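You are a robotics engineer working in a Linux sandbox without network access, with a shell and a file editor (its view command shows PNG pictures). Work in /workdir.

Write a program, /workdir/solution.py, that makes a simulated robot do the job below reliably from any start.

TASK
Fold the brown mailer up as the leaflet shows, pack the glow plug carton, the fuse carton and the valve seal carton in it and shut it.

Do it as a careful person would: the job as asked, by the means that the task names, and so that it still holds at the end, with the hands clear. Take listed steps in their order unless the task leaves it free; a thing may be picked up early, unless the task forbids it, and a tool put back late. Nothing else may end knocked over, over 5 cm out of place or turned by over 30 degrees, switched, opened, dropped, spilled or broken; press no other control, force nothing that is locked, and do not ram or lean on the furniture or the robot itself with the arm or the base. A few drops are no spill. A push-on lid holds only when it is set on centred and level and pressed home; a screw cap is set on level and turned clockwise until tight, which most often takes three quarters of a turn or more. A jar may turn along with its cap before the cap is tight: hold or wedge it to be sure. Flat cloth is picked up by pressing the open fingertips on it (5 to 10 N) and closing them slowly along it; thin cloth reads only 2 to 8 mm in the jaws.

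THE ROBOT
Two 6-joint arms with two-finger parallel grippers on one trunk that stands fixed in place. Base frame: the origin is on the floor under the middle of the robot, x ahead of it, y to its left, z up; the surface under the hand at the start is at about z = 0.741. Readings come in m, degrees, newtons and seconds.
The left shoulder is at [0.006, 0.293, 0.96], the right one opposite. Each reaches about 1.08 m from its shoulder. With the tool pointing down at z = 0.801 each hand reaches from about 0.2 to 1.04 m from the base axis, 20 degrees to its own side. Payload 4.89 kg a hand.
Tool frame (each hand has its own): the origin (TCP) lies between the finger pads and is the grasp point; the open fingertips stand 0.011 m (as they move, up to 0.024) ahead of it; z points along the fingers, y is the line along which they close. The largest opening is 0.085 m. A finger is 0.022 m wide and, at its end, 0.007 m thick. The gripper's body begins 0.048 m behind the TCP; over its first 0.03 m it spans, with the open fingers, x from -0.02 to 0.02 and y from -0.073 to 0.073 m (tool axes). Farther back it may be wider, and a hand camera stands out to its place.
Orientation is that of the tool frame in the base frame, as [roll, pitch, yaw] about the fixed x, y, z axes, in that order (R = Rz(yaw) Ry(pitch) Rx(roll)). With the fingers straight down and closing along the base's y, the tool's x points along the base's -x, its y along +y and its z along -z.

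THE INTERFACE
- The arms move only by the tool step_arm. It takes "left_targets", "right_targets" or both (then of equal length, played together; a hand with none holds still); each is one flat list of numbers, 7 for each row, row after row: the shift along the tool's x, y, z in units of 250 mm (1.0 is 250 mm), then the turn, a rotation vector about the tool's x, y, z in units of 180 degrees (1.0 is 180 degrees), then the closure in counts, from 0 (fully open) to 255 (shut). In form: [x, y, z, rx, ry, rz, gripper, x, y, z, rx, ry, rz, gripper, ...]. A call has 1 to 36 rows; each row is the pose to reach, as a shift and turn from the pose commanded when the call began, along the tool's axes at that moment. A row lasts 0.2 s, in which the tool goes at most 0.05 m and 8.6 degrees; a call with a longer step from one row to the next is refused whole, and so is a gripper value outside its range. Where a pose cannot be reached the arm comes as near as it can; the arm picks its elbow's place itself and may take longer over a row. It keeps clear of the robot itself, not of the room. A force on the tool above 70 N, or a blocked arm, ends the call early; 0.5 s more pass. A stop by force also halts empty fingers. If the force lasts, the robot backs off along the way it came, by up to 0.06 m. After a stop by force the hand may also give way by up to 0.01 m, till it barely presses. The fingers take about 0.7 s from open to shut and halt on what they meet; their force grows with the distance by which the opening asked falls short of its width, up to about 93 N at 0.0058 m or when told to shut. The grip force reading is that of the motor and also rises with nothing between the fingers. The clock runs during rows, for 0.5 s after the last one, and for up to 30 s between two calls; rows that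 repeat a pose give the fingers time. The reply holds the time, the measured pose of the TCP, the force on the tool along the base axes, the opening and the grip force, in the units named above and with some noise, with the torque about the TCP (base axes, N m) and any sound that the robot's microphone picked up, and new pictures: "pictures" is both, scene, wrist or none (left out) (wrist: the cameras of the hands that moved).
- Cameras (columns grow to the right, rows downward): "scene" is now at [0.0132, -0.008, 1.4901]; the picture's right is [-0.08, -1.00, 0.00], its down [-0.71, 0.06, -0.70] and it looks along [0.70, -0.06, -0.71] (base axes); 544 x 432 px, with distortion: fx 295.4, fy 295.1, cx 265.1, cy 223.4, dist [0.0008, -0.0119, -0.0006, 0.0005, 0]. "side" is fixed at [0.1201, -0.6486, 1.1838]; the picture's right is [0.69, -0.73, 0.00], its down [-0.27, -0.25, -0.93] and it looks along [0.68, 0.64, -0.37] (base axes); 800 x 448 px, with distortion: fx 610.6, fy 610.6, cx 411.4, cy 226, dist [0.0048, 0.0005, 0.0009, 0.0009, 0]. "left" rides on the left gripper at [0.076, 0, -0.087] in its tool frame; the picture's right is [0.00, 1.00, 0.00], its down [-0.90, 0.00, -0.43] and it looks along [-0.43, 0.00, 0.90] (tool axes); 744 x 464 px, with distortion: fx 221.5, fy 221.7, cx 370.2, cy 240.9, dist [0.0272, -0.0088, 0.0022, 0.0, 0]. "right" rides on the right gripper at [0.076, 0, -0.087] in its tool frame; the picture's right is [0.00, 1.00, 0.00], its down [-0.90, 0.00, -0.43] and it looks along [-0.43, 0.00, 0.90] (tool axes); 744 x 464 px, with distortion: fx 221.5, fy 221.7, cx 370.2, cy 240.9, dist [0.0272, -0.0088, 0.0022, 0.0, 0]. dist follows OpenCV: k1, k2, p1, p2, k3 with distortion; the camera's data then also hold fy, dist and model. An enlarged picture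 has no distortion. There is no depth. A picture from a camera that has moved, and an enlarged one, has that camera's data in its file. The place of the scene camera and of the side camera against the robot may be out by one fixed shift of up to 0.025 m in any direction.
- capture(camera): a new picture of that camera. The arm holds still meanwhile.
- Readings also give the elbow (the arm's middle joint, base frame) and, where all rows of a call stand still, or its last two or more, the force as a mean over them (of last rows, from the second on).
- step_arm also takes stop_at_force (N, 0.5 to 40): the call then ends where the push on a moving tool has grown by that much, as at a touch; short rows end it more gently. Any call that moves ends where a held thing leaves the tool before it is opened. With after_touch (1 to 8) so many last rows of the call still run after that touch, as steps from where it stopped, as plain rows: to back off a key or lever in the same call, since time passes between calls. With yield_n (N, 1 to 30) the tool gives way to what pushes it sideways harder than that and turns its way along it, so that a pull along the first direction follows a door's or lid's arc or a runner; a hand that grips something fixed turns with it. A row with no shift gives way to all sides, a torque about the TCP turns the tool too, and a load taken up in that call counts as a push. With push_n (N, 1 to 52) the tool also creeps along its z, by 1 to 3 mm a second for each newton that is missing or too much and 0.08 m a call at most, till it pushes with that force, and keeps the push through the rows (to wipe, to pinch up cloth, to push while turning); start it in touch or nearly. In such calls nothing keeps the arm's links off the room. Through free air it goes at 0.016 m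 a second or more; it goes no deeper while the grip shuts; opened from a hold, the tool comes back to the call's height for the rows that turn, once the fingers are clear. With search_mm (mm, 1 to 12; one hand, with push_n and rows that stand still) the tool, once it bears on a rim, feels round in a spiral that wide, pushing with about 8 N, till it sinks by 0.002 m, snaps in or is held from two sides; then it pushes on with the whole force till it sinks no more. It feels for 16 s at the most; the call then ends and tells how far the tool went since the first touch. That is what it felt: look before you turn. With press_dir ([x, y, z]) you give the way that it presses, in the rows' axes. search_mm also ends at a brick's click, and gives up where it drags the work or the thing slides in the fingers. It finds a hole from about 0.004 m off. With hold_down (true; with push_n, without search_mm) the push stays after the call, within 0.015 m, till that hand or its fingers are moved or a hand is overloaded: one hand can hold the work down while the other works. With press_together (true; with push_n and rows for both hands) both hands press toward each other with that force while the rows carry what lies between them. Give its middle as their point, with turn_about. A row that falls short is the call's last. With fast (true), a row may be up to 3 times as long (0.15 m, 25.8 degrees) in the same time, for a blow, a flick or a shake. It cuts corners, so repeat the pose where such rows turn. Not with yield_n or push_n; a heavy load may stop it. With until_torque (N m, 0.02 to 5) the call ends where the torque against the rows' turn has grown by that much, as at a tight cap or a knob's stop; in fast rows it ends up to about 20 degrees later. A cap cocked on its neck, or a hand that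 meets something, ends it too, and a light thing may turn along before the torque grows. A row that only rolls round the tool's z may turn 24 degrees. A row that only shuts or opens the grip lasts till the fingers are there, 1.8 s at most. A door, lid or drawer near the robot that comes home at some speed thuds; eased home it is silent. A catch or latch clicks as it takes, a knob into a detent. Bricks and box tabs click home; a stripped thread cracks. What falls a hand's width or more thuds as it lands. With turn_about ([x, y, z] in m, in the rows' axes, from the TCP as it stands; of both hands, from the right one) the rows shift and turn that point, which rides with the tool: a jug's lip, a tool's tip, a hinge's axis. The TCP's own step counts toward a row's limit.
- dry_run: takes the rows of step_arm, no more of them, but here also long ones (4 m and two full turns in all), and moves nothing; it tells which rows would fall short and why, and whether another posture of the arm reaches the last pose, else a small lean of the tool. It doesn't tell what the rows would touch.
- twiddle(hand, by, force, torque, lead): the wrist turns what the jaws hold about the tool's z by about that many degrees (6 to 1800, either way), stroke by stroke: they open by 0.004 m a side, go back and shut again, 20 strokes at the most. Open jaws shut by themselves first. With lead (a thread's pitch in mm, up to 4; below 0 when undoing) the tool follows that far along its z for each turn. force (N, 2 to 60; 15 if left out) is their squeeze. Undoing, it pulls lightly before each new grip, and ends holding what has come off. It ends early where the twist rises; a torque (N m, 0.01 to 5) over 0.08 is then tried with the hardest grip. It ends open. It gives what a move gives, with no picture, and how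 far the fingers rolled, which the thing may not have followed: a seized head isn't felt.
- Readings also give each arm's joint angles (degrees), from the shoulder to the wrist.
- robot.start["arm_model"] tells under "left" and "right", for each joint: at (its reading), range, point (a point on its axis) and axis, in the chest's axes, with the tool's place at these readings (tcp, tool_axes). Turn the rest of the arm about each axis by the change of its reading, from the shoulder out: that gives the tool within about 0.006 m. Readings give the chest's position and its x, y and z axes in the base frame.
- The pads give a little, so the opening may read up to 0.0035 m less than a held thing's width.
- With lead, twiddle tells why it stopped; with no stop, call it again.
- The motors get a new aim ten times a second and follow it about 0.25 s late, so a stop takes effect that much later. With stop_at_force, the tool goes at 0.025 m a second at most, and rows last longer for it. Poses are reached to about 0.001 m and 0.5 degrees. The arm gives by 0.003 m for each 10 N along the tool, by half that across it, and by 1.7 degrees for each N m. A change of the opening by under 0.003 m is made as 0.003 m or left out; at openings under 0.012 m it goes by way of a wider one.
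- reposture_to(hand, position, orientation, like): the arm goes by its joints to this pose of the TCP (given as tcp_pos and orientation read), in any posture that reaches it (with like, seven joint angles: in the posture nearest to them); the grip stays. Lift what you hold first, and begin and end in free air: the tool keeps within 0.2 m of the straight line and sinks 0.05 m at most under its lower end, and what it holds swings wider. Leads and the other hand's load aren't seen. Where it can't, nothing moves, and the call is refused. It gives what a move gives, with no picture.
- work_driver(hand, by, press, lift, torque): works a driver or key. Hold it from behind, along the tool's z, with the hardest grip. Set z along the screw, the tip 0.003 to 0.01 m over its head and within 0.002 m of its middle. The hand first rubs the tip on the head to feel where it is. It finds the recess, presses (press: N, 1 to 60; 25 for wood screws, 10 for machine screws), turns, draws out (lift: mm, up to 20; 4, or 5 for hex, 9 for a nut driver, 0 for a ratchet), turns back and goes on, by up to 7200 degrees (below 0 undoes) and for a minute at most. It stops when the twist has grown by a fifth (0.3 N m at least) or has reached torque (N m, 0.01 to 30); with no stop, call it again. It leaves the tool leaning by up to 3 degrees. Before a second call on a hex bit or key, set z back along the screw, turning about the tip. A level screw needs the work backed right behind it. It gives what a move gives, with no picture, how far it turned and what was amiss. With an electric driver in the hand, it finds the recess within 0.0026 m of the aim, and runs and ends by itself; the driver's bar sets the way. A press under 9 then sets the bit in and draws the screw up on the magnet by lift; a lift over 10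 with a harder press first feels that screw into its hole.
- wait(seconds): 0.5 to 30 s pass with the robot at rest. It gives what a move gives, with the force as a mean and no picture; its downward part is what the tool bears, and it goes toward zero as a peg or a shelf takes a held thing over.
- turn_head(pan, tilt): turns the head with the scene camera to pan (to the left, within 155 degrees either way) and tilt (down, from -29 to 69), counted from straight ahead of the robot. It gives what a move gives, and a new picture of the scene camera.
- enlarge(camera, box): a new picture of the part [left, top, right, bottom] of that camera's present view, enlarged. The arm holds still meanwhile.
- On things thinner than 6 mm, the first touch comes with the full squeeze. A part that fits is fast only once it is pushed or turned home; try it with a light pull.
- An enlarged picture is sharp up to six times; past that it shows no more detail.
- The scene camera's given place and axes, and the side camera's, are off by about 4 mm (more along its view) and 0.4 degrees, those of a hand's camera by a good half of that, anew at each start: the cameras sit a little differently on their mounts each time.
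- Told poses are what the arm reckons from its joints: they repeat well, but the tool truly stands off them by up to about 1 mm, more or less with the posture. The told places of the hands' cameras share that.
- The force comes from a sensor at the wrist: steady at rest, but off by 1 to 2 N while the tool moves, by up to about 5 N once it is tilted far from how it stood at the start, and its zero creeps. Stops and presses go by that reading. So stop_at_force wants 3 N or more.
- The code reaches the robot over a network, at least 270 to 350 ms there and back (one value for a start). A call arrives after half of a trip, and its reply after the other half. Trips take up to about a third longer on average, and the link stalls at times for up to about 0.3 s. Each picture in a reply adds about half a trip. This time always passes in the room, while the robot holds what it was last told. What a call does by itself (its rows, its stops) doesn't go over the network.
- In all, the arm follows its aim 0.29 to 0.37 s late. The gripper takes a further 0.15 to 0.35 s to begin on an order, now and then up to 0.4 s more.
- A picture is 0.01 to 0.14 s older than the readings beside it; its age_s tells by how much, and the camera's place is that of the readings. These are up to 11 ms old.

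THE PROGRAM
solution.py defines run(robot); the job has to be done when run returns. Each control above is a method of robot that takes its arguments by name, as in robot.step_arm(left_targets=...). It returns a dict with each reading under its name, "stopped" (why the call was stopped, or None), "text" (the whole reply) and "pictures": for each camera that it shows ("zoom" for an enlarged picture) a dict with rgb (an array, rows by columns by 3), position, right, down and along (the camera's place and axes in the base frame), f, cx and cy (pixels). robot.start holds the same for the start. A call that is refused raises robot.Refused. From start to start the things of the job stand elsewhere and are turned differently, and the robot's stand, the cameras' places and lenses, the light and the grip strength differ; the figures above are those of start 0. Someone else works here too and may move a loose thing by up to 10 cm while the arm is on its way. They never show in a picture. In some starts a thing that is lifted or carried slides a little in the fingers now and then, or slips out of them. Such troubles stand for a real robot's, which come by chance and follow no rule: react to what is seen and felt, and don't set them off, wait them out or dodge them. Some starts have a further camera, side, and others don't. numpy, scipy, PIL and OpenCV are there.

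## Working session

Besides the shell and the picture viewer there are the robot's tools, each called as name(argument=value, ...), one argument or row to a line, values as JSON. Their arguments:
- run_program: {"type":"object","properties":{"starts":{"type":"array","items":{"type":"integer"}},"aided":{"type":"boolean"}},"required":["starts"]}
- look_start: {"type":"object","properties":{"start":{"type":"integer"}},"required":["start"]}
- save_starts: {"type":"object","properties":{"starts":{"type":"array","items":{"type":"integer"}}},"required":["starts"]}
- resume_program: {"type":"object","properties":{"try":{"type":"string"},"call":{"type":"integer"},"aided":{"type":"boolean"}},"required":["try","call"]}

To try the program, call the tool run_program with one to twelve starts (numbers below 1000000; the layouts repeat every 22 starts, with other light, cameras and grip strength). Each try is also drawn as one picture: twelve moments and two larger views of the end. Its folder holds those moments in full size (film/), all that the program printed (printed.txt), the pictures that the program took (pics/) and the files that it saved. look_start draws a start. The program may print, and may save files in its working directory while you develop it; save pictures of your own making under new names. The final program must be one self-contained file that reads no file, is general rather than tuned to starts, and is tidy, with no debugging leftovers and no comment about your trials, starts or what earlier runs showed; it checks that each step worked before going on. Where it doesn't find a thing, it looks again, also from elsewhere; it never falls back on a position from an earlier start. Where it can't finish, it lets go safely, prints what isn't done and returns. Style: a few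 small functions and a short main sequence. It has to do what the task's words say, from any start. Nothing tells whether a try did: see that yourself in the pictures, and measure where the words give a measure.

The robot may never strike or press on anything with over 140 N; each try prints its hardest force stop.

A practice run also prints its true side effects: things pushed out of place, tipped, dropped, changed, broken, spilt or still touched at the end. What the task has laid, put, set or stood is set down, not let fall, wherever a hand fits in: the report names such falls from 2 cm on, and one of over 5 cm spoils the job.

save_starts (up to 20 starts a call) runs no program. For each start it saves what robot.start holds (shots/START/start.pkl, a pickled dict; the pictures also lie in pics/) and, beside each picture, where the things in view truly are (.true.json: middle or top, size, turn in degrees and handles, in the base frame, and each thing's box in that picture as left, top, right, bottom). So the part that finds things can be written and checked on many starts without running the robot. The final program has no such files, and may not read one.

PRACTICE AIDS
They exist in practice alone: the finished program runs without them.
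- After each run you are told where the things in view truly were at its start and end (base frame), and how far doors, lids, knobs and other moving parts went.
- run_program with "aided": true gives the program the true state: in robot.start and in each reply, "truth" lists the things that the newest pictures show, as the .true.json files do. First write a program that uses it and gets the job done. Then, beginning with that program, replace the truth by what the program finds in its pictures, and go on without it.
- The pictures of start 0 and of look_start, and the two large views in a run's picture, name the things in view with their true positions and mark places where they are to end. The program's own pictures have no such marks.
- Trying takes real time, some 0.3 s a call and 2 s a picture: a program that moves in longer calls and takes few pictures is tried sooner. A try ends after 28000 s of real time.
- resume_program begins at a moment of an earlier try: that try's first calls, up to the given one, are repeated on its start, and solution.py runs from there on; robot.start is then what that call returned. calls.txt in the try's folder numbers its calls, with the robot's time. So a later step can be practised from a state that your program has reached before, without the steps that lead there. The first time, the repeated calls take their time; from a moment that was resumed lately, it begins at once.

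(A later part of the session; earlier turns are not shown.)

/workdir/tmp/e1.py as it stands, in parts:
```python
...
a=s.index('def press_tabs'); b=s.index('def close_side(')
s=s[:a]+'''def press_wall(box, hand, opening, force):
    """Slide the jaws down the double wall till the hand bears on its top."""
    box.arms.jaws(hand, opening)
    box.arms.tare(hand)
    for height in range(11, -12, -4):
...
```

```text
truly, at the end (base frame, m): brown mailer middle [0.699, 0.17, 0.744], turned -90.0 degrees; glow plug carton middle [0.738, 0.183, 0.754], turned -90.0 degrees; brown mailer inside top [0.703, 0.17, 0.746], turned -90.0 degrees; fuse carton middle [0.696, 0.133, 0.754], turned 91.0 degrees; valve seal carton middle [0.689, 0.213, 0.754], turned -179.0 degrees; brown mailer left wall top middle [0.699, 0.265, 0.813], turned to 91.4 degrees (shut 90.0, open 0.0); brown mailer right wall top middle [0.7, 0.075, 0.813], turned to 91.6 degrees (shut 90.0, open 0.0); brown mailer left front ear middle [0.667, 0.265, 0.778], turned to 89.5 degrees (shut 90.0, open 0.0); brown mailer right front ear middle [0.668, 0.074, 0.778], turned to 89.5 degrees (shut 90.0, open 0.0); brown mailer left outer wall middle [0.698, 0.268, 0.779], turned to 89.6 degrees (shut 90.0, open 0.0); brown mailer right outer wall middle [0.7, 0.071, 0.779], turned to 89.6 degrees (shut 90.0, open 0.0); brown mailer left inner wall middle [0.699, 0.261, 0.779], turned to 88.0 degrees (shut 90.0, open 0.0); brown mailer left lid wing middle [0.7, 0.254, 0.786], turned to 95.6 degrees (shut 90.0, open 0.0); brown mailer right inner wall middle [0.7, 0.078, 0.779], turned to 87.8 degrees (shut 90.0, open 0.0); brown mailer right lid wing middle [0.701, 0.085, 0.786], turned to 96.2 degrees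 (shut 90.0, open 0.0); brown mailer left back ear middle [0.729, 0.265, 0.777], turned to 89.5 degrees (shut 90.0, open 0.0)
truly, parts that move: brown mailer left inner wall turns from 90 (shut) to 0 (open) degrees: 0 at the start, 0 to 114.1 on the way, 88 at the end; brown mailer left wall top turns from 90 (shut) to 0 (open) degrees: 0 at the start, 0 to 94.8 on the way, 91.4 at the end; brown mailer left front ear turns from 90 (shut) to 0 (open) degrees: -0 at the start, -0 to 148.8 on the way, 89.5 at the end; brown mailer left outer wall turns from 90 (shut) to 0 (open) degrees: -0 at the start, -0 to 90.3 on the way, 89.6 at the end; brown mailer right inner wall turns from 90 (shut) to 0 (open) degrees: 0 at the start, 0 to 102.4 on the way, 87.8 at the end; brown mailer right wall top turns from 90 (shut) to 0 (open) degrees: 0 at the start, 0 to 94.5 on the way, 91.6 at the end; brown mailer left back ear turns from 90 (shut) to 0 (open) degrees: 0 at the start, -21.2 to 152.3 on the way, 89.5 at the end; brown mailer right front ear turns from 90 (shut) to 0 (open) degrees: -0 at the start, -0 to 149 on the way, 89.5 at the end

start 400018: the program ran to its end; ended at 1191 s after 569 calls; force stops 0; side effects: none; picture: runs/107_start400018/film.png
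truly, at the start (base frame, m): brown mailer middle [0.868, 0.076, 0.741], turned 60.0 degrees; glow plug carton middle [0.846, 0.332, 0.748], turned -77.0 degrees; brown mailer inside top [0.864, 0.078, 0.742], turned 60.0 degrees; fuse carton middle [0.764, -0.259, 0.748], turned -75.0 degrees; valve seal carton middle [0.956, -0.307, 0.748], turned -37.0 degrees; brown mailer tuck flap middle [0.637, 0.209, 0.741], turned to -0.0 degrees (shut 90.0, open 0.0); brown mailer lid middle [0.711, 0.166, 0.741], turned to -0.0 degrees (shut 90.0, open 0.0); brown mailer left lid wing middle [0.655, 0.068, 0.741], turned to 0.0 degrees (shut 90.0, open 0.0); brown mailer left inner wall middle [0.764, -0.104, 0.741], turned to 0.0 degrees (shut 90.0, open 0.0); brown mailer left wall top middle [0.782, -0.072, 0.741], turned to 0.0 degrees (shut 90.0, open 0.0); brown mailer right lid wing middle [0.768, 0.263, 0.741], turned to 0.0 degrees (shut 90.0, open 0.0); brown mailer back wall middle [0.789, 0.121, 0.741], turned to -0.0 degrees (shut 90.0, open 0.0); brown mailer left back ear middle [0.73, 0.017, 0.741], turned to 0.0 degrees (shut 90.0, open 0.0); brown mailer left outer wall middle [0.801, -0.039, 0.741], turned to -0.0 degrees (shut 90.0, open 0.0); brown mailer right back ear middle [0.85, 0.225, 0.741], turned to 0.0 degrees (shut 90.0, open 0.0); brown mailer left front ear middle [0.885, -0.073, 0.741], turned to -0.0 degrees (shut 90.0, open 0.0)
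truly, at the end (base frame, m): brown mailer middle [0.712, 0.177, 0.741], turned -90.0 degrees; glow plug carton middle [0.751, 0.19, 0.751], turned -90.0 degrees; brown mailer inside top [0.716, 0.177, 0.742], turned -90.0 degrees; fuse carton middle [0.711, 0.141, 0.751], turned -90.0 degrees; valve seal carton middle [0.705, 0.22, 0.751], turned 0.0 degrees; brown mailer left wall top middle [0.713, 0.272, 0.81], turned to 91.0 degrees (shut 90.0, open 0.0); brown mailer right wall top middle [0.712, 0.082, 0.81], turned to 90.8 degrees (shut 90.0, open 0.0); brown mailer left front ear middle [0.681, 0.272, 0.774], turned to 89.5 degrees (shut 90.0, open 0.0); brown mailer right front ear middle [0.681, 0.082, 0.774], turned to 89.5 degrees (shut 90.0, open 0.0); brown mailer left outer wall middle [0.713, 0.275, 0.776], turned to 89.6 degrees (shut 90.0, open 0.0); brown mailer right outer wall middle [0.712, 0.078, 0.776], turned to 89.6 degrees (shut 90.0, open 0.0); brown mailer left inner wall middle [0.713, 0.268, 0.776], turned to 88.4 degrees (shut 90.0, open 0.0); brown mailer left lid wing middle [0.714, 0.262, 0.782], turned to 94.5 degrees (shut 90.0, open 0.0); brown mailer right inner wall middle [0.712, 0.085, 0.776], turned to 88.6 degrees (shut 90.0, open 0.0); brown mailer right lid wing middle [0.714, 0.093, 0.782], turned to 97.8 degrees (shut 90.0, open 0.0); brown mailer left back ear middle [0.744, 0.272, 0.774], turned to 89.5 degrees (shut 90.0, open 0.0)
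truly, parts that move: brown mailer tuck flap turns from 90 (shut) to 0 (open) degrees: -0 at the start, -0.4 to 114.8 on the way, 88.1 at the end; brown mailer lid turns from 90 (shut) to 0 (open) degrees: -0 at the start, -21.4 to 91.5 on the way, 91.5 at the end; brown mailer left lid wing turns from 90 (shut) to 0 (open) degrees: 0 at the start, 0 to 166.7 on the way, 94.5 at the end; brown mailer left inner wall turns from 90 (shut) to 0 (open) degrees: 0 at the start, 0 to 114.3 on the way, 88.4 at the end; brown mailer left wall top turns from 90 (shut) to 0 (open) degrees: 0 at the start, 0 to 94.7 on the way, 91 at the end; brown mailer right lid wing turns from 90 (shut) to 0 (open) degrees: 0 at the start, 0 to 172 on the way, 97.8 at the end; brown mailer back wall turns from 90 (shut) to 0 (open) degrees: -0 at the start, -0.7 to 145 on the way, 90.9 at the end; brown mailer left back ear turns from 90 (shut) to 0 (open) degrees: 0 at the start, -22 to 152.2 on the way, 89.5 at the end

start 400019: the program ran to its end; ended at 964 s after 493 calls; force stops 0; side effects: none; picture: runs/107_start400019/film.png
truly, at the start (base frame, m): brown mailer middle [0.763, -0.166, 0.744], turned -86.0 degrees; glow plug carton middle [0.783, 0.22, 0.752], turned 109.0 degrees; brown mailer inside top [0.767, -0.166, 0.746], turned -86.0 degrees; fuse carton middle [0.9, -0.389, 0.751], turned 21.0 degrees; valve seal carton middle [0.72, -0.479, 0.752], turned -54.0 degrees; brown mailer right inner wall middle [0.776, -0.374, 0.744], turned to 0.0 degrees (shut 90.0, open 0.0); brown mailer right front ear middle [0.681, -0.292, 0.744], turned to -0.0 degrees (shut 90.0, open 0.0); brown mailer right wall top middle [0.774, -0.337, 0.744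], turned to 0.0 degrees (shut 90.0, open 0.0); brown mailer left front ear middle [0.666, -0.052, 0.744], turned to -0.0 degrees (shut 90.0, open 0.0); brown mailer right outer wall middle [0.772, -0.299, 0.744], turned to -0.0 degrees (shut 90.0, open 0.0); brown mailer left inner wall middle [0.75, 0.041, 0.744], turned to 0.0 degrees (shut 90.0, open 0.0); brown mailer left wall top middle [0.752, 0.004, 0.744], turned to 0.0 degrees (shut 90.0, open 0.0); brown mailer left outer wall middle [0.755, -0.034, 0.744], turned to -0.0 degrees (shut 90.0, open 0.0); brown mailer front wall middle [0.673, -0.172, 0.744], turned to 0.0 degrees (shut 90.0, open 0.0); brown mailer right back ear middle [0.86, -0.28, 0.744], turned to 0.0 degrees (shut 90.0, open 0.0); brown mailer left back ear middle [0.845, -0.041, 0.744], turned to 0.0 degrees (shut 90.0, open 0.0)
truly, at the end (base frame, m): brown mailer middle [0.717, 0.164, 0.744], turned -90.0 degrees; glow plug carton middle [0.757, 0.178, 0.755], turned 90.0 degrees; brown mailer inside top [0.721, 0.164, 0.746], turned -90.0 degrees; fuse carton middle [0.717, 0.127, 0.754], turned 91.0 degrees; valve seal carton middle [0.71, 0.209, 0.755], turned 0.0 degrees; brown mailer left wall top middle [0.718, 0.26, 0.813], turned to 91.1 degrees (shut 90.0, open 0.0); brown mailer right wall top middle [0.717, 0.069, 0.813], turned to 90.1 degrees (shut 90.0, open 0.0); brown mailer left front ear middle [0.686, 0.26, 0.778], turned to 89.5 degrees (shut 90.0, open 0.0); brown mailer right front ear middle [0.685, 0.07, 0.778], turned to 89.5 degrees (shut 90.0, open 0.0); brown mailer left outer wall middle [0.718, 0.263, 0.779], turned to 89.6 degrees (shut 90.0, open 0.0); brown mailer right outer wall middle [0.717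, 0.066, 0.779], turned to 89.6 degrees (shut 90.0, open 0.0); brown mailer left inner wall middle [0.718, 0.256, 0.779], turned to 88.3 degrees (shut 90.0, open 0.0); brown mailer left lid wing middle [0.719, 0.249, 0.786], turned to 95.1 degrees (shut 90.0, open 0.0); brown mailer right inner wall middle [0.717, 0.073, 0.779], turned to 89.3 degrees (shut 90.0, open 0.0); brown mailer right lid wing middle [0.718, 0.08, 0.785], turned to 95.2 degrees (shut 90.0, open 0.0); brown mailer left back ear middle [0.749, 0.259, 0.777], turned to 89.5 degrees (shut 90.0, open 0.0)
truly, parts that move: brown mailer right inner wall turns from 90 (shut) to 0 (open) degrees: 0 at the start, 0 to 118.1 on the way, 89.3 at the end; brown mailer right front ear turns from 90 (shut) to 0 (open) degrees: -0 at the start, -0 to 151 on the way, 89.5 at the end; brown mailer right wall top turns from 90 (shut) to 0 (open) degrees: 0 at the start, 0 to 93.7 on the way, 90.1 at the end; brown mailer left front ear turns from 90 (shut) to 0 (open) degrees: -0 at the start, -0 to 150 on the way, 89.5 at the end; brown mailer right outer wall turns from 90 (shut) to 0 (open) degrees: -0 at the start, -0 to 91 on the way, 89.6 at the end; brown mailer left inner wall turns from 90 (shut) to 0 (open) degrees: 0 at the start, 0 to 116.5 on the way, 88.3 at the end; brown mailer left wall top turns from 90 (shut) to 0 (open) degrees: 0 at the start, 0 to 94.1 on the way, 91.1 at the end; brown mailer left outer wall turns from 90 (shut) to 0 (open) degrees: -0 at the start, -0 to 90.4 on the way, 89.6 at the end

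start 400020: the program ran to its end; ended at 1168 s after 565 calls; force stops 0; side effects: none; picture: runs/107_start400020/film.png
truly, at the start (base frame, m): brown mailer middle [0.81, -0.209, 0.738], turned 135.0 degrees; glow plug carton middle [0.834, 0.135, 0.746], turned -128.0 degrees; brown mailer inside top [0.807, -0.212, 0.739], turned 135.0 degrees; fuse carton middle [0.796, -0.557, 0.745], turned -92.0 degrees; valve seal carton middle [1.021, -0.54, 0.745], turned 58.0 degrees; brown mailer right inner wall middle [0.663, -0.062, 0.738], turned to 0.0 degrees (shut 90.0, open 0.0); brown mailer right wall top middle [0.689, -0.088, 0.738], turned to -0.0 degrees (shut 90.0, open 0.0); brown mailer tuck flap middle [0.622, -0.397, 0.738], turned to -0.0 degrees (shut 90.0, open 0.0); brown mailer right outer wall middle [0.716, -0.115, 0.738], turned to -0.0 degrees (shut 90.0, open 0.0); brown mailer right front ear middle [0.789, -0.06, 0.738], turned to -0.0 degrees (shut 90.0, open 0.0); brown mailer right back ear middle [0.662, -0.187, 0.738], turned to 0.0 degrees (shut 90.0, open 0.0); brown mailer right lid wing middle [0.603, -0.257, 0.738], turned to 0.0 degrees (shut 90.0, open 0.0); brown mailer lid middle [0.683, -0.336, 0.738], turned to -0.0 degrees (shut 90.0, open 0.0); brown mailer left lid wing middle [0.763, -0.416, 0.738], turned to 0.0 degrees (shut 90.0, open 0.0)
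truly, at the end (base frame, m): brown mailer middle [0.773, 0.154, 0.738], turned -90.0 degrees; glow plug carton middle [0.812, 0.169, 0.749], turned 91.0 degrees; brown mailer inside top [0.777, 0.154, 0.739], turned -90.0 degrees; fuse carton middle [0.772, 0.122, 0.748], turned -90.0 degrees; valve seal carton middle [0.763, 0.197, 0.748], turned 1.0 degrees; brown mailer left wall top middle [0.774, 0.249, 0.807], turned to 90.4 degrees (shut 90.0, open 0.0); brown mailer right wall top middle [0.773, 0.059, 0.807], turned to 89.9 degrees (shut 90.0, open 0.0); brown mailer left front ear middle [0.742, 0.249, 0.771], turned to 89.5 degrees (shut 90.0, open 0.0); brown mailer left outer wall middle [0.774, 0.253, 0.773], turned to 89.6 degrees (shut 90.0, open 0.0); brown mailer right front ear middle [0.741, 0.059, 0.771], turned to 89.5 degrees (shut 90.0, open 0.0); brown mailer left inner wall middle [0.774, 0.245, 0.773], turned to 89.0 degrees (shut 90.0, open 0.0); brown mailer right outer wall middle [0.773, 0.055, 0.773], turned to 89.6 degrees (shut 90.0, open 0.0); brown mailer left lid wing middle [0.775, 0.238, 0.779], turned to 96.2 degrees (shut 90.0, open 0.0); brown mailer right inner wall middle [0.773, 0.063, 0.773], turned to 89.5 degrees (shut 90.0, open 0.0); brown mailer right lid wing middle [0.775, 0.069, 0.779], turned to 95.4 degrees (shut 90.0, open 0.0); brown mailer left back ear middle [0.805, 0.249, 0.771], turned to 89.5 degrees (shut 90.0, open 0.0)
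truly, parts that move: brown mailer right inner wall turns from 90 (shut) to 0 (open) degrees: 0 at the start, 0 to 118.6 on the way, 89.5 at the end; brown mailer right wall top turns from 90 (shut) to 0 (open) degrees: -0 at the start, -0 to 94 on the way, 89.9 at the end; brown mailer tuck flap turns from 90 (shut) to 0 (open) degrees: -0 at the start, -0 to 110.7 on the way, 88.2 at the end; brown mailer right outer wall turns from 90 (shut) to 0 (open) degrees: -0 at the start, -0 to 90.4 on the way, 89.6 at the end; brown mailer right front ear turns from 90 (shut) to 0 (open) degrees: -0 at the start, -0 to 149.5 on the way, 89.5 at the end; brown mailer right back ear turns from 90 (shut) to 0 (open) degrees: 0 at the start, -23.1 to 152 on the way, 89.5 at the end; brown mailer right lid wing turns from 90 (shut) to 0 (open) degrees: 0 at the start, 0 to 168.5 on the way, 95.4 at the end; brown mailer lid turns from 90 (shut) to 0 (open) degrees: -0 at the start, -20.9 to 91.4 on the way, 91.4 at the end

start 400021: the program ran to its end; ended at 1074 s after 524 calls; force stops 0; side effects: none; picture: runs/107_start400021/film.png
truly, at the start (base frame, m): brown mailer middle [0.74, -0.241, 0.75], turned -109.0 degrees; glow plug carton middle [0.772, 0.214, 0.757], turned 146.0 degrees; brown mailer inside top [0.744, -0.242, 0.751], turned -109.0 degrees; fuse carton middle [0.642, -0.569, 0.757], turned -132.0 degrees; valve seal carton middle [0.81, -0.537, 0.756], turned 123.0 degrees; brown mailer right front ear middle [0.616, -0.325, 0.75], turned to -0.0 degrees (shut 90.0, open 0.0); brown mailer right inner wall middle [0.672, -0.437, 0.75], turned to 0.0 degrees (shut 90.0, open 0.0); brown mailer right wall top middle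 [0.684, -0.402, 0.75], turned to 0.0 degrees (shut 90.0, open 0.0); brown mailer right outer wall middle [0.697, -0.366, 0.75], turned to -0.0 degrees (shut 90.0, open 0.0); brown mailer left front ear middle [0.694, -0.098, 0.75], turned to -0.0 degrees (shut 90.0, open 0.0); brown mailer front wall middle [0.654, -0.211, 0.75], turned to 0.0 degrees (shut 90.0, open 0.0); brown mailer right back ear middle [0.786, -0.383, 0.75], turned to 0.0 degrees (shut 90.0, open 0.0); brown mailer left inner wall middle [0.807, -0.044, 0.75], turned to 0.0 degrees (shut 90.0, open 0.0); brown mailer left wall top middle [0.795, -0.079, 0.75], turned to 0.0 degrees (shut 90.0, open 0.0); brown mailer left outer wall middle [0.783, -0.115, 0.75], turned to -0.0 degrees (shut 90.0, open 0.0); brown mailer back wall middle [0.826, -0.27, 0.75], turned to -0.0 degrees (shut 90.0, open 0.0)
truly, at the end (base frame, m): brown mailer middle [0.698, 0.163, 0.75], turned -90.0 degrees; glow plug carton middle [0.737, 0.175, 0.76], turned 90.0 degrees; brown mailer inside top [0.702, 0.163, 0.751], turned -90.0 degrees; fuse carton middle [0.696, 0.127, 0.76], turned -90.0 degrees; valve seal carton middle [0.691, 0.208, 0.759], turned 180.0 degrees; brown mailer left wall top middle [0.698, 0.258, 0.819], turned to 90.4 degrees (shut 90.0, open 0.0); brown mailer right wall top middle [0.698, 0.068, 0.819], turned to 90.4 degrees (shut 90.0, open 0.0); brown mailer left front ear middle [0.666, 0.258, 0.783], turned to 89.5 degrees (shut 90.0, open 0.0); brown mailer left outer wall middle [0.698, 0.262, 0.785], turned to 89.6 degrees (shut 90.0, open 0.0); brown mailer right front ear middle [0.666, 0.068, 0.783], turned to 89.5 degrees (shut 90.0, open 0.0); brown mailer right outer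 wall middle [0.698, 0.064, 0.785], turned to 89.6 degrees (shut 90.0, open 0.0); brown mailer left inner wall middle [0.698, 0.254, 0.785], turned to 89.0 degrees (shut 90.0, open 0.0); brown mailer left lid wing middle [0.7, 0.247, 0.791], turned to 95.7 degrees (shut 90.0, open 0.0); brown mailer right inner wall middle [0.698, 0.072, 0.785], turned to 89.0 degrees (shut 90.0, open 0.0); brown mailer right lid wing middle [0.7, 0.079, 0.791], turned to 95.8 degrees (shut 90.0, open 0.0); brown mailer left back ear middle [0.729, 0.258, 0.783], turned to 89.5 degrees (shut 90.0, open 0.0)
truly, parts that move: brown mailer right front ear turns from 90 (shut) to 0 (open) degrees: -0 at the start, -0 to 150.6 on the way, 89.5 at the end; brown mailer right inner wall turns from 90 (shut) to 0 (open) degrees: 0 at the start, 0 to 119.7 on the way, 89 at the end; brown mailer right wall top turns from 90 (shut) to 0 (open) degrees: 0 at the start, 0 to 94.1 on the way, 90.4 at the end; brown mailer right outer wall turns from 90 (shut) to 0 (open) degrees: -0 at the start, -0 to 90.4 on the way, 89.6 at the end; brown mailer left front ear turns from 90 (shut) to 0 (open) degrees: -0 at the start, -0 to 150.7 on the way, 89.5 at the end; brown mailer front wall turns from 90 (shut) to 0 (open) degrees: 0 at the start, -3.7 to 133.6 on the way, 89.3 at the end; brown mailer right back ear turns from 90 (shut) to 0 (open) degrees: 0 at the start, -21.7 to 152 on the way, 89.5 at the end; brown mailer left inner wall turns from 90 (shut) to 0 (open) degrees: 0 at the start, 0 to 118.8 on the way, 89 at the end

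start 400022: the program ran to its end; ended at 996 s after 523 calls; force stops 0; side effects: none; picture: runs/107_start400022/film.png
truly, at the start (base frame, m): brown mailer middle [0.732, -0.018, 0.734], turned -78.0 degrees; glow plug carton middle [0.792, 0.327, 0.741], turned 47.0 degrees; brown mailer inside top [0.736, -0.017, 0.735], turned -78.0 degrees; fuse carton middle [0.952, -0.18, 0.74], turned -32.0 degrees; valve seal carton middle [0.854, -0.315, 0.741], turned 163.0 degrees; brown mailer right front ear middle [0.67, -0.154, 0.734], turned to -0.0 degrees (shut 90.0, open 0.0); brown mailer right inner wall middle [0.777, -0.221, 0.734], turned to 0.0 degrees (shut 90.0, open 0.0); brown mailer right wall top middle [0.769, -0.185, 0.734], turned to 0.0 degrees (shut 90.0, open 0.0); brown mailer left front ear middle [0.619, 0.08, 0.734], turned to -0.0 degrees (shut 90.0, open 0.0); brown mailer right outer wall middle [0.761, -0.148, 0.734], turned to -0.0 degrees (shut 90.0, open 0.0); brown mailer left inner wall middle [0.687, 0.185, 0.734], turned to 0.0 degrees (shut 90.0, open 0.0); brown mailer left wall top middle [0.695, 0.149, 0.734], turned to 0.0 degrees (shut 90.0, open 0.0); brown mailer front wall middle [0.643, -0.037, 0.734], turned to 0.0 degrees (shut 90.0, open 0.0); brown mailer left outer wall middle [0.704, 0.112, 0.734], turned to -0.0 degrees (shut 90.0, open 0.0); brown mailer right back ear middle [0.845, -0.116, 0.734], turned to 0.0 degrees (shut 90.0, open 0.0); brown mailer left back ear middle [0.794, 0.119, 0.734], turned to 0.0 degrees (shut 90.0, open 0.0)
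truly, at the end (base frame, m): brown mailer middle [0.692, 0.166, 0.734], turned -91.0 degrees; glow plug carton middle [0.73, 0.177, 0.744], turned -91.0 degrees; brown mailer inside top [0.696, 0.166, 0.735], turned -91.0 degrees; fuse carton middle [0.69, 0.131, 0.743], turned -91.0 degrees; valve seal carton middle [0.685, 0.211, 0.744], turned 179.0 degrees; brown mailer left wall top middle [0.693, 0.261, 0.803], turned to 91.2 degrees (shut 90.0, open 0.0); brown mailer right wall top middle [0.691, 0.071, 0.803], turned to 90.7 degrees (shut 90.0, open 0.0); brown mailer left front ear middle [0.661, 0.261, 0.767], turned to 89.5 degrees (shut 90.0, open 0.0); brown mailer left outer wall middle [0.693, 0.264, 0.769], turned to 89.6 degrees (shut 90.0, open 0.0); brown mailer right front ear middle [0.659, 0.071, 0.767], turned to 89.5 degrees (shut 90.0, open 0.0); brown mailer right outer wall middle [0.691, 0.067, 0.769], turned to 89.6 degrees (shut 90.0, open 0.0); brown mailer left lid wing middle [0.694, 0.251, 0.775], turned to 94.4 degrees (shut 90.0, open 0.0); brown mailer left inner wall middle [0.693, 0.257, 0.769], turned to 88.2 degrees (shut 90.0, open 0.0); brown mailer right inner wall middle [0.691, 0.074, 0.769], turned to 88.7 degrees (shut 90.0, open 0.0); brown mailer right lid wing middle [0.692, 0.081, 0.775], turned to 94.6 degrees (shut 90.0, open 0.0); brown mailer left back ear middle [0.724, 0.26, 0.767], turned to 89.5 degrees (shut 90.0, open 0.0)
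truly, parts that move: brown mailer right front ear turns from 90 (shut) to 0 (open) degrees: -0 at the start, -0 to 150.8 on the way, 89.5 at the end; brown mailer right inner wall turns from 90 (shut) to 0 (open) degrees: 0 at the start, 0 to 113.3 on the way, 88.7 at the end; brown mailer right wall top turns from 90 (shut) to 0 (open) degrees: 0 at the start, 0 to 94.1 on the way, 90.7 at the end; brown mailer left front ear turns from 90 (shut) to 0 (open) degrees: -0 at the start, -0 to 151.1 on the way, 89.5 at the end; brown mailer right outer wall turns from 90 (shut) to 0 (open) degrees: -0 at the start, -0 to 90.3 on the way, 89.6 at the end; brown mailer left inner wall turns from 90 (shut) to 0 (open) degrees: 0 at the start, 0 to 111.4 on the way, 88.2 at the end; brown mailer left wall top turns from 90 (shut) to 0 (open) degrees: 0 at the start, 0 to 94.8 on the way, 91.2 at the end; brown mailer front wall turns from 90 (shut) to 0 (open) degrees: 0 at the start, -3.9 to 130.2 on the way, 89.4 at the end
```

```bash
cd /workdir && cat runs/107_*/printed.txt; python3 - <<'E'
import cv2,numpy as np,glob
ims=[]
for d in sorted(glob.glob('/workdir/runs/10[67]_*')):
    f=sorted(glob.glob(d+'/pics/*_zoom.png'))[-1]
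    p=cv2.resize(cv2.imread(f),(300,240)); cv2.putText(p,d[-6:],(4,16),0,0.55,(0,255,255),1); ims.append(p)
ims+=[0*ims[0]]*2
cv2.imwrite('/workdir/tmp/a.png',np.vstack([np.hstack(ims[i:i+6]) for i in range(0,24,6)]))
E
ls runs/107_start400018/film; sed -n 1,24p solution.py; sed -n 1372,1410p solution.py
```

```text
00_0s.png
01_41s.png
02_78s.png
03_136s.png
04_208s.png
05_328s.png
06_462s.png
07_680s.png
08_761s.png
09_886s.png
10_984s.png
11_1191s.png
"""Fold the brown mailer, pack the three cartons in it and shut it.

Lengths are in millimetres, angles in degrees and forces in newtons. A thing's own axes are
u (to the right), v (away from the robot, toward the mailer's lid) and z (up from the table).
"""
import contextlib
import copy
import re

import cv2
import numpy as np
from scipy.ndimage import maximum_filter1d
from scipy.spatial.distance import cdist
from scipy.spatial.transform import Rotation

HANDS = ("left", "right")
SIDE = {"left": -1, "right": 1}
OTHER = {"left": "right", "right": "left"}
UP = (0, 0, 1)
ARM_BASE = {"left": (60, 420), "right": (60, -420)}
WRIST_REACH = 880
TABLE_HEIGHT = 741




def straddle(lid, flap, on_flap, on_lid):
    """Left hand with one fingertip on the flap and one on the lid, so far from the crease between them."""
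    folds = {"back wall": 90, "lid": lid, "tuck flap": flap}
    near, far = on_panel("tuck flap", (5, 235.2 + on_flap, 0), folds), on_panel("lid", (5, 235.2 - on_lid, 0), folds)
    span = far - near
    return (near + far) / 2, aim(np.degrees(np.arctan2(span[2], span[1])), -90, 180), np.linalg.norm(span)


def shut_lid(box):
    """Keep the flap bent in while the lid comes down, then press the lid home."""
    lid = max(0, box.folds["lid"] - 2)

    def above(height):
        return on_panel("lid", (5, 240 + height, 8), {"back wall": 90, "lid": lid}), aim(lid, -90, 180), 70

    box.go("left", ((-200, 0, 260), aim(0, 0, 180), 70), above(60))
    box.go("left", above(0), step=8)
    lid = min(lid, 30)
    box.go("left", straddle(lid, 100, 40, 16), straddle(lid, 112, 40, 22), step=4)
    box.sweep("left", lambda angle: straddle(angle, 112 + angle / 10, 40, 22 + angle / 6), lid, 60, 20)
    box.go("left", straddle(66, 100, 30, 30), straddle(70, 70, 30, 30), straddle(80, 35, 28, 30),
           straddle(90, 0, 25, 30), straddle(94, 0, 25, 30), step=4)
    release(box, "left")
    box.look({"lid": 91, "tuck flap": 90})


def shut(box):
    hold_rim(box, "right")
    until(lambda: min(box.folds["lid"], box.folds["tuck flap"]) > 72, lambda: shut_lid(box), "the lid is not shut")
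    release(box, "right")
    box.look()
    height = feel(box, "left", (0, -40, 72))
    release(box, "left")
    if height > 72:
        raise Unfinished("the lid stands ajar")
```

View /workdir/tmp/a.png

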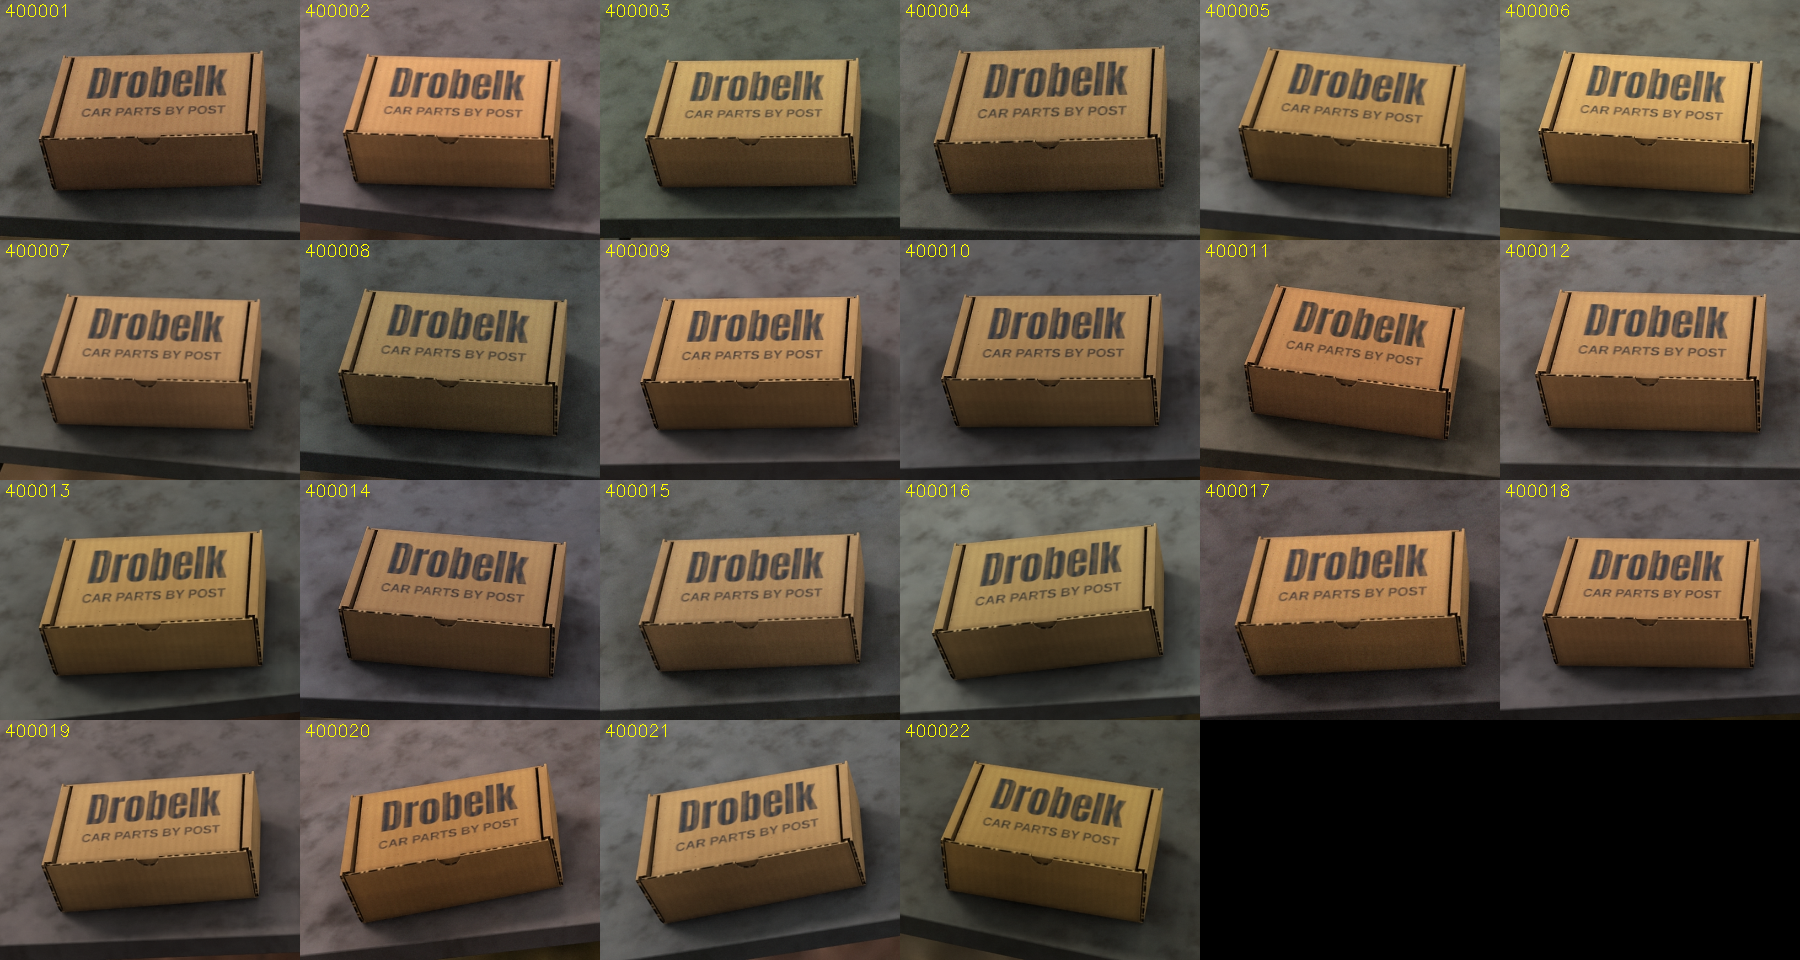

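```bash
cd /workdir && cat runs/10[67]_*/calls.txt | cut -d' ' -f4- | sed -E 's/[0-9.]+/N/g' | sort | uniq -c | sort -rn | head; cmp solution.py old/solution_106.py && echo same; grep -n "#" solution.py | head -30
```

```text
   8583 step_arm
   2312 capture
    789 enlarge
     44 wait
same
29:# ---------------------------------------------------------------- geometry
92:# ---------------------------------------------------------------- arms
209:# ---------------------------------------------------------------- the blank
266:# ---------------------------------------------------------------- seeing
522:# name: (hue and its tolerance), (saturation and chroma that tell it from the mailer), usual shape, side in the mailer
687:# ---------------------------------------------------------------- holding and moving the mailer
814:# ---------------------------------------------------------------- bringing the blank to the table's edge
908:# ---------------------------------------------------------------- front and back walls, ears, side flaps
1044:# ---------------------------------------------------------------- side walls
1161:# ---------------------------------------------------------------- cartons
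1322:# ---------------------------------------------------------------- lid
1411:# ---------------------------------------------------------------- the job
```

run_program(
  starts=[51237,138904,207713,345678,468221,523459,617080,734512,809933,876101,945276,998765],
)

```text
start 51237: the program ran to its end; ended at 1167 s after 571 calls; force stops 0; side effects: none; picture: runs/108_start51237/film.png
truly, at the start (base frame, m): brown mailer middle [0.759, -0.09, 0.746], turned -64.0 degrees; glow plug carton middle [0.7, 0.256, 0.754], turned -106.0 degrees; brown mailer inside top [0.762, -0.088, 0.748], turned -64.0 degrees; fuse carton middle [0.729, -0.356, 0.752], turned -170.0 degrees; valve seal carton middle [1.036, -0.225, 0.753], turned -25.0 degrees; brown mailer left inner wall middle [0.668, 0.098, 0.746], turned to 0.0 degrees (shut 90.0, open 0.0); brown mailer left wall top middle [0.684, 0.064, 0.746], turned to 0.0 degrees (shut 90.0, open 0.0); brown mailer right front ear middle [0.73, -0.237, 0.746], turned to -0.0 degrees (shut 90.0, open 0.0); brown mailer left front ear middle [0.626, -0.021, 0.746], turned to -0.0 degrees (shut 90.0, open 0.0); brown mailer left outer wall middle [0.701, 0.03, 0.746], turned to -0.0 degrees (shut 90.0, open 0.0); brown mailer front wall middle [0.677, -0.129, 0.746], turned to 0.0 degrees (shut 90.0, open 0.0); brown mailer left back ear middle [0.787, 0.057, 0.746], turned to 0.0 degrees (shut 90.0, open 0.0); brown mailer right outer wall middle [0.816, -0.21, 0.746], turned to -0.0 degrees (shut 90.0, open 0.0); brown mailer right wall top middle [0.833, -0.244, 0.746], turned to 0.0 degrees (shut 90.0, open 0.0); brown mailer right inner wall middle [0.849, -0.277, 0.746], turned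 to 0.0 degrees (shut 90.0, open 0.0)
truly, at the end (base frame, m): brown mailer middle [0.731, 0.172, 0.746], turned -91.0 degrees; glow plug carton middle [0.772, 0.184, 0.757], turned 89.0 degrees; brown mailer inside top [0.735, 0.172, 0.748], turned -91.0 degrees; fuse carton middle [0.729, 0.138, 0.755], turned -91.0 degrees; valve seal carton middle [0.728, 0.216, 0.756], turned -1.0 degrees; brown mailer left wall top middle [0.732, 0.267, 0.815], turned to 90.4 degrees (shut 90.0, open 0.0); brown mailer right wall top middle [0.73, 0.077, 0.815], turned to 91.1 degrees (shut 90.0, open 0.0); brown mailer left front ear middle [0.7, 0.267, 0.78], turned to 89.5 degrees (shut 90.0, open 0.0); brown mailer left outer wall middle [0.732, 0.27, 0.781], turned to 89.6 degrees (shut 90.0, open 0.0); brown mailer right front ear middle [0.698, 0.077, 0.78], turned to 89.5 degrees (shut 90.0, open 0.0); brown mailer right outer wall middle [0.73, 0.073, 0.781], turned to 89.6 degrees (shut 90.0, open 0.0); brown mailer left inner wall middle [0.732, 0.263, 0.782], turned to 89.0 degrees (shut 90.0, open 0.0); brown mailer left lid wing middle [0.734, 0.257, 0.788], turned to 94.8 degrees (shut 90.0, open 0.0); brown mailer right inner wall middle [0.73, 0.08, 0.781], turned to 88.3 degrees (shut 90.0, open 0.0); brown mailer right lid wing middle [0.732, 0.087, 0.788], turned to 95.3 degrees (shut 90.0, open 0.0); brown mailer left back ear middle [0.763, 0.266, 0.779], turned to 89.5 degrees (shut 90.0, open 0.0)
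truly, parts that move: brown mailer left inner wall turns from 90 (shut) to 0 (open) degrees: 0 at the start, 0 to 110.8 on the way, 89 at the end; brown mailer left wall top turns from 90 (shut) to 0 (open) degrees: 0 at the start, 0 to 94.1 on the way, 90.4 at the end; brown mailer right front ear turns from 90 (shut) to 0 (open) degrees: -0 at the start, -0 to 151.6 on the way, 89.5 at the end; brown mailer left front ear turns from 90 (shut) to 0 (open) degrees: -0 at the start, -0 to 151.4 on the way, 89.5 at the end; brown mailer left outer wall turns from 90 (shut) to 0 (open) degrees: -0 at the start, -0 to 90.4 on the way, 89.6 at the end; brown mailer front wall turns from 90 (shut) to 0 (open) degrees: 0 at the start, -3.8 to 133.3 on the way, 89.3 at the end; brown mailer left back ear turns from 90 (shut) to 0 (open) degrees: 0 at the start, -21.4 to 150.1 on the way, 89.5 at the end; brown mailer right outer wall turns from 90 (shut) to 0 (open) degrees: -0 at the start, -0 to 90.4 on the way, 89.6 at the end

start 138904: the program ran to its end; ended at 333 s after 153 calls; force stops 3, the hardest at 99 N; side effects: none; picture: runs/108_start138904/film.png
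truly, at the start (base frame, m): brown mailer middle [0.732, -0.018, 0.734], turned -78.0 degrees; glow plug carton middle [0.792, 0.327, 0.741], turned 47.0 degrees; brown mailer inside top [0.736, -0.017, 0.735], turned -78.0 degrees; fuse carton middle [0.952, -0.18, 0.74], turned -32.0 degrees; valve seal carton middle [0.854, -0.315, 0.741], turned 163.0 degrees; brown mailer right front ear middle [0.67, -0.154, 0.734], turned to -0.0 degrees (shut 90.0, open 0.0); brown mailer left inner wall middle [0.687, 0.185, 0.734], turned to 0.0 degrees (shut 90.0, open 0.0); brown mailer left wall top middle [0.695, 0.149, 0.734], turned to 0.0 degrees (shut 90.0, open 0.0); brown mailer right wall top middle [0.769, -0.185, 0.734], turned to 0.0 degrees (shut 90.0, open 0.0); brown mailer right inner wall middle [0.777, -0.221, 0.734], turned to 0.0 degrees (shut 90.0, open 0.0); brown mailer right outer wall middle [0.761, -0.148, 0.734], turned to -0.0 degrees (shut 90.0, open 0.0); brown mailer left outer wall middle [0.704, 0.112, 0.734], turned to -0.0 degrees (shut 90.0, open 0.0); brown mailer left front ear middle [0.619, 0.08, 0.734], turned to -0.0 degrees (shut 90.0, open 0.0); brown mailer front wall middle [0.643, -0.037, 0.734], turned to 0.0 degrees (shut 90.0, open 0.0); brown mailer left back ear middle [0.794, 0.119, 0.734], turned to 0.0 degrees (shut 90.0, open 0.0); brown mailer right back ear middle [0.845, -0.116, 0.734], turned to 0.0 degrees (shut 90.0, open 0.0)
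truly, at the end (base frame, m): brown mailer middle [0.692, -0.017, 0.734], turned -124.0 degrees; glow plug carton middle [0.792, 0.327, 0.741], turned 47.0 degrees; brown mailer inside top [0.695, -0.02, 0.735], turned -124.0 degrees; fuse carton middle [0.743, -0.362, 0.74], turned -93.0 degrees; valve seal carton middle [0.854, -0.315, 0.741], turned 163.0 degrees; brown mailer right lid wing middle [0.717, -0.17, 0.848], turned to 1.3 degrees (shut 90.0, open 0.0); brown mailer right back ear middle [0.685, -0.157, 0.763], turned to -6.5 degrees (shut 90.0, open 0.0); brown mailer tuck flap middle [0.808, -0.095, 0.926], turned to 0.8 degrees (shut 90.0, open 0.0); brown mailer right inner wall middle [0.576, -0.19, 0.734], turned to -0.0 degrees (shut 90.0, open 0.0); brown mailer left front ear middle [0.686, 0.131, 0.745], turned to 0.7 degrees (shut 90.0, open 0.0); brown mailer right wall top middle [0.597, -0.159, 0.734], turned to -0.0 degrees (shut 90.0, open 0.0); brown mailer lid middle [0.78, -0.077, 0.847], turned to 0.6 degrees (shut 90.0, open 0.0); brown mailer right outer wall middle [0.618, -0.128, 0.734], turned to 0.2 degrees (shut 90.0, open 0.0); brown mailer left inner wall middle [0.808, 0.155, 0.734], turned to -0.0 degrees (shut 90.0, open 0.0); brown mailer left wall top middle [0.787, 0.124, 0.734], turned to -0.0 degrees (shut 90.0, open 0.0); brown mailer left outer wall middle [0.766, 0.093, 0.734], turned to 0.0 degrees (shut 90.0, open 0.0)
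truly, parts that move: brown mailer right front ear turns from 90 (shut) to 0 (open) degrees: -0 at the start, -0.2 to 0.2 on the way, -0.2 at the end; brown mailer left inner wall turns from 90 (shut) to 0 (open) degrees: 0 at the start, 0 to 0 on the way, -0 at the end; brown mailer left wall top turns from 90 (shut) to 0 (open) degrees: 0 at the start, 0 to 0 on the way, -0 at the end; brown mailer right wall top turns from 90 (shut) to 0 (open) degrees: 0 at the start, 0 to 0 on the way, -0 at the end; brown mailer right inner wall turns from 90 (shut) to 0 (open) degrees: 0 at the start, 0 to 0 on the way, -0 at the end; brown mailer right outer wall turns from 90 (shut) to 0 (open) degrees: -0 at the start, -0 to 2.3 on the way, 0.2 at the end; brown mailer left outer wall turns from 90 (shut) to 0 (open) degrees: -0 at the start, -0 to 0.9 on the way, 0 at the end; brown mailer left front ear turns from 90 (shut) to 0 (open) degrees: -0 at the start, -0 to 0.7 on the way, 0.7 at the end
Trying again, since a hand met something in its way.
Trying again, since a hand met something in its way.
Not done: folding the mailer, packing the cartons, shutting the mailer (a hand met something in its way).

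start 207713: the program ran to its end; ended at 1016 s after 524 calls; force stops 0; side effects: none; picture: runs/108_start207713/film.png
truly, at the start (base frame, m): brown mailer middle [0.723, 0.068, 0.749], turned -90.0 degrees; glow plug carton middle [0.931, 0.284, 0.757], turned 4.0 degrees; brown mailer inside top [0.727, 0.068, 0.75], turned -90.0 degrees; fuse carton middle [0.776, -0.338, 0.755], turned -60.0 degrees; valve seal carton middle [0.628, -0.256, 0.756], turned -49.0 degrees; brown mailer left inner wall middle [0.724, 0.276, 0.749], turned to 0.0 degrees (shut 90.0, open 0.0); brown mailer left wall top middle [0.723, 0.239, 0.749], turned to 0.0 degrees (shut 90.0, open 0.0); brown mailer left outer wall middle [0.723, 0.201, 0.749], turned to -0.0 degrees (shut 90.0, open 0.0); brown mailer left front ear middle [0.634, 0.188, 0.749], turned to -0.0 degrees (shut 90.0, open 0.0); brown mailer left back ear middle [0.813, 0.188, 0.749], turned to 0.0 degrees (shut 90.0, open 0.0); brown mailer right inner wall middle [0.722, -0.14, 0.749], turned to 0.0 degrees (shut 90.0, open 0.0); brown mailer front wall middle [0.632, 0.068, 0.749], turned to 0.0 degrees (shut 90.0, open 0.0); brown mailer right front ear middle [0.632, -0.052, 0.749], turned to -0.0 degrees (shut 90.0, open 0.0); brown mailer right wall top middle [0.722, -0.103, 0.749], turned to 0.0 degrees (shut 90.0, open 0.0); brown mailer left lid wing middle [0.903, 0.18, 0.749], turned to 0.0 degrees (shut 90.0, open 0.0); brown mailer right outer wall middle [0.722, -0.065, 0.749], turned to -0.0 degrees (shut 90.0, open 0.0)
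truly, at the end (base frame, m): brown mailer middle [0.671, 0.171, 0.749], turned -90.0 degrees; glow plug carton middle [0.71, 0.184, 0.76], turned -90.0 degrees; brown mailer inside top [0.675, 0.171, 0.75], turned -90.0 degrees; fuse carton middle [0.67, 0.134, 0.758], turned -89.0 degrees; valve seal carton middle [0.662, 0.214, 0.759], turned 0.0 degrees; brown mailer left wall top middle [0.671, 0.266, 0.818], turned to 91.2 degrees (shut 90.0, open 0.0); brown mailer right wall top middle [0.671, 0.076, 0.818], turned to 91.7 degrees (shut 90.0, open 0.0); brown mailer left front ear middle [0.639, 0.266, 0.782], turned to 89.5 degrees (shut 90.0, open 0.0); brown mailer right front ear middle [0.639, 0.076, 0.782], turned to 89.5 degrees (shut 90.0, open 0.0); brown mailer left outer wall middle [0.671, 0.27, 0.784], turned to 89.6 degrees (shut 90.0, open 0.0); brown mailer right outer wall middle [0.671, 0.073, 0.784], turned to 89.6 degrees (shut 90.0, open 0.0); brown mailer left inner wall middle [0.671, 0.262, 0.784], turned to 88.2 degrees (shut 90.0, open 0.0); brown mailer left lid wing middle [0.673, 0.255, 0.79], turned to 95.8 degrees (shut 90.0, open 0.0); brown mailer right inner wall middle [0.671, 0.08, 0.784], turned to 87.7 degrees (shut 90.0, open 0.0); brown mailer right lid wing middle [0.673, 0.087, 0.79], turned to 96.0 degrees (shut 90.0, open 0.0); brown mailer left back ear middle [0.702, 0.266, 0.782], turned to 89.5 degrees (shut 90.0, open 0.0)
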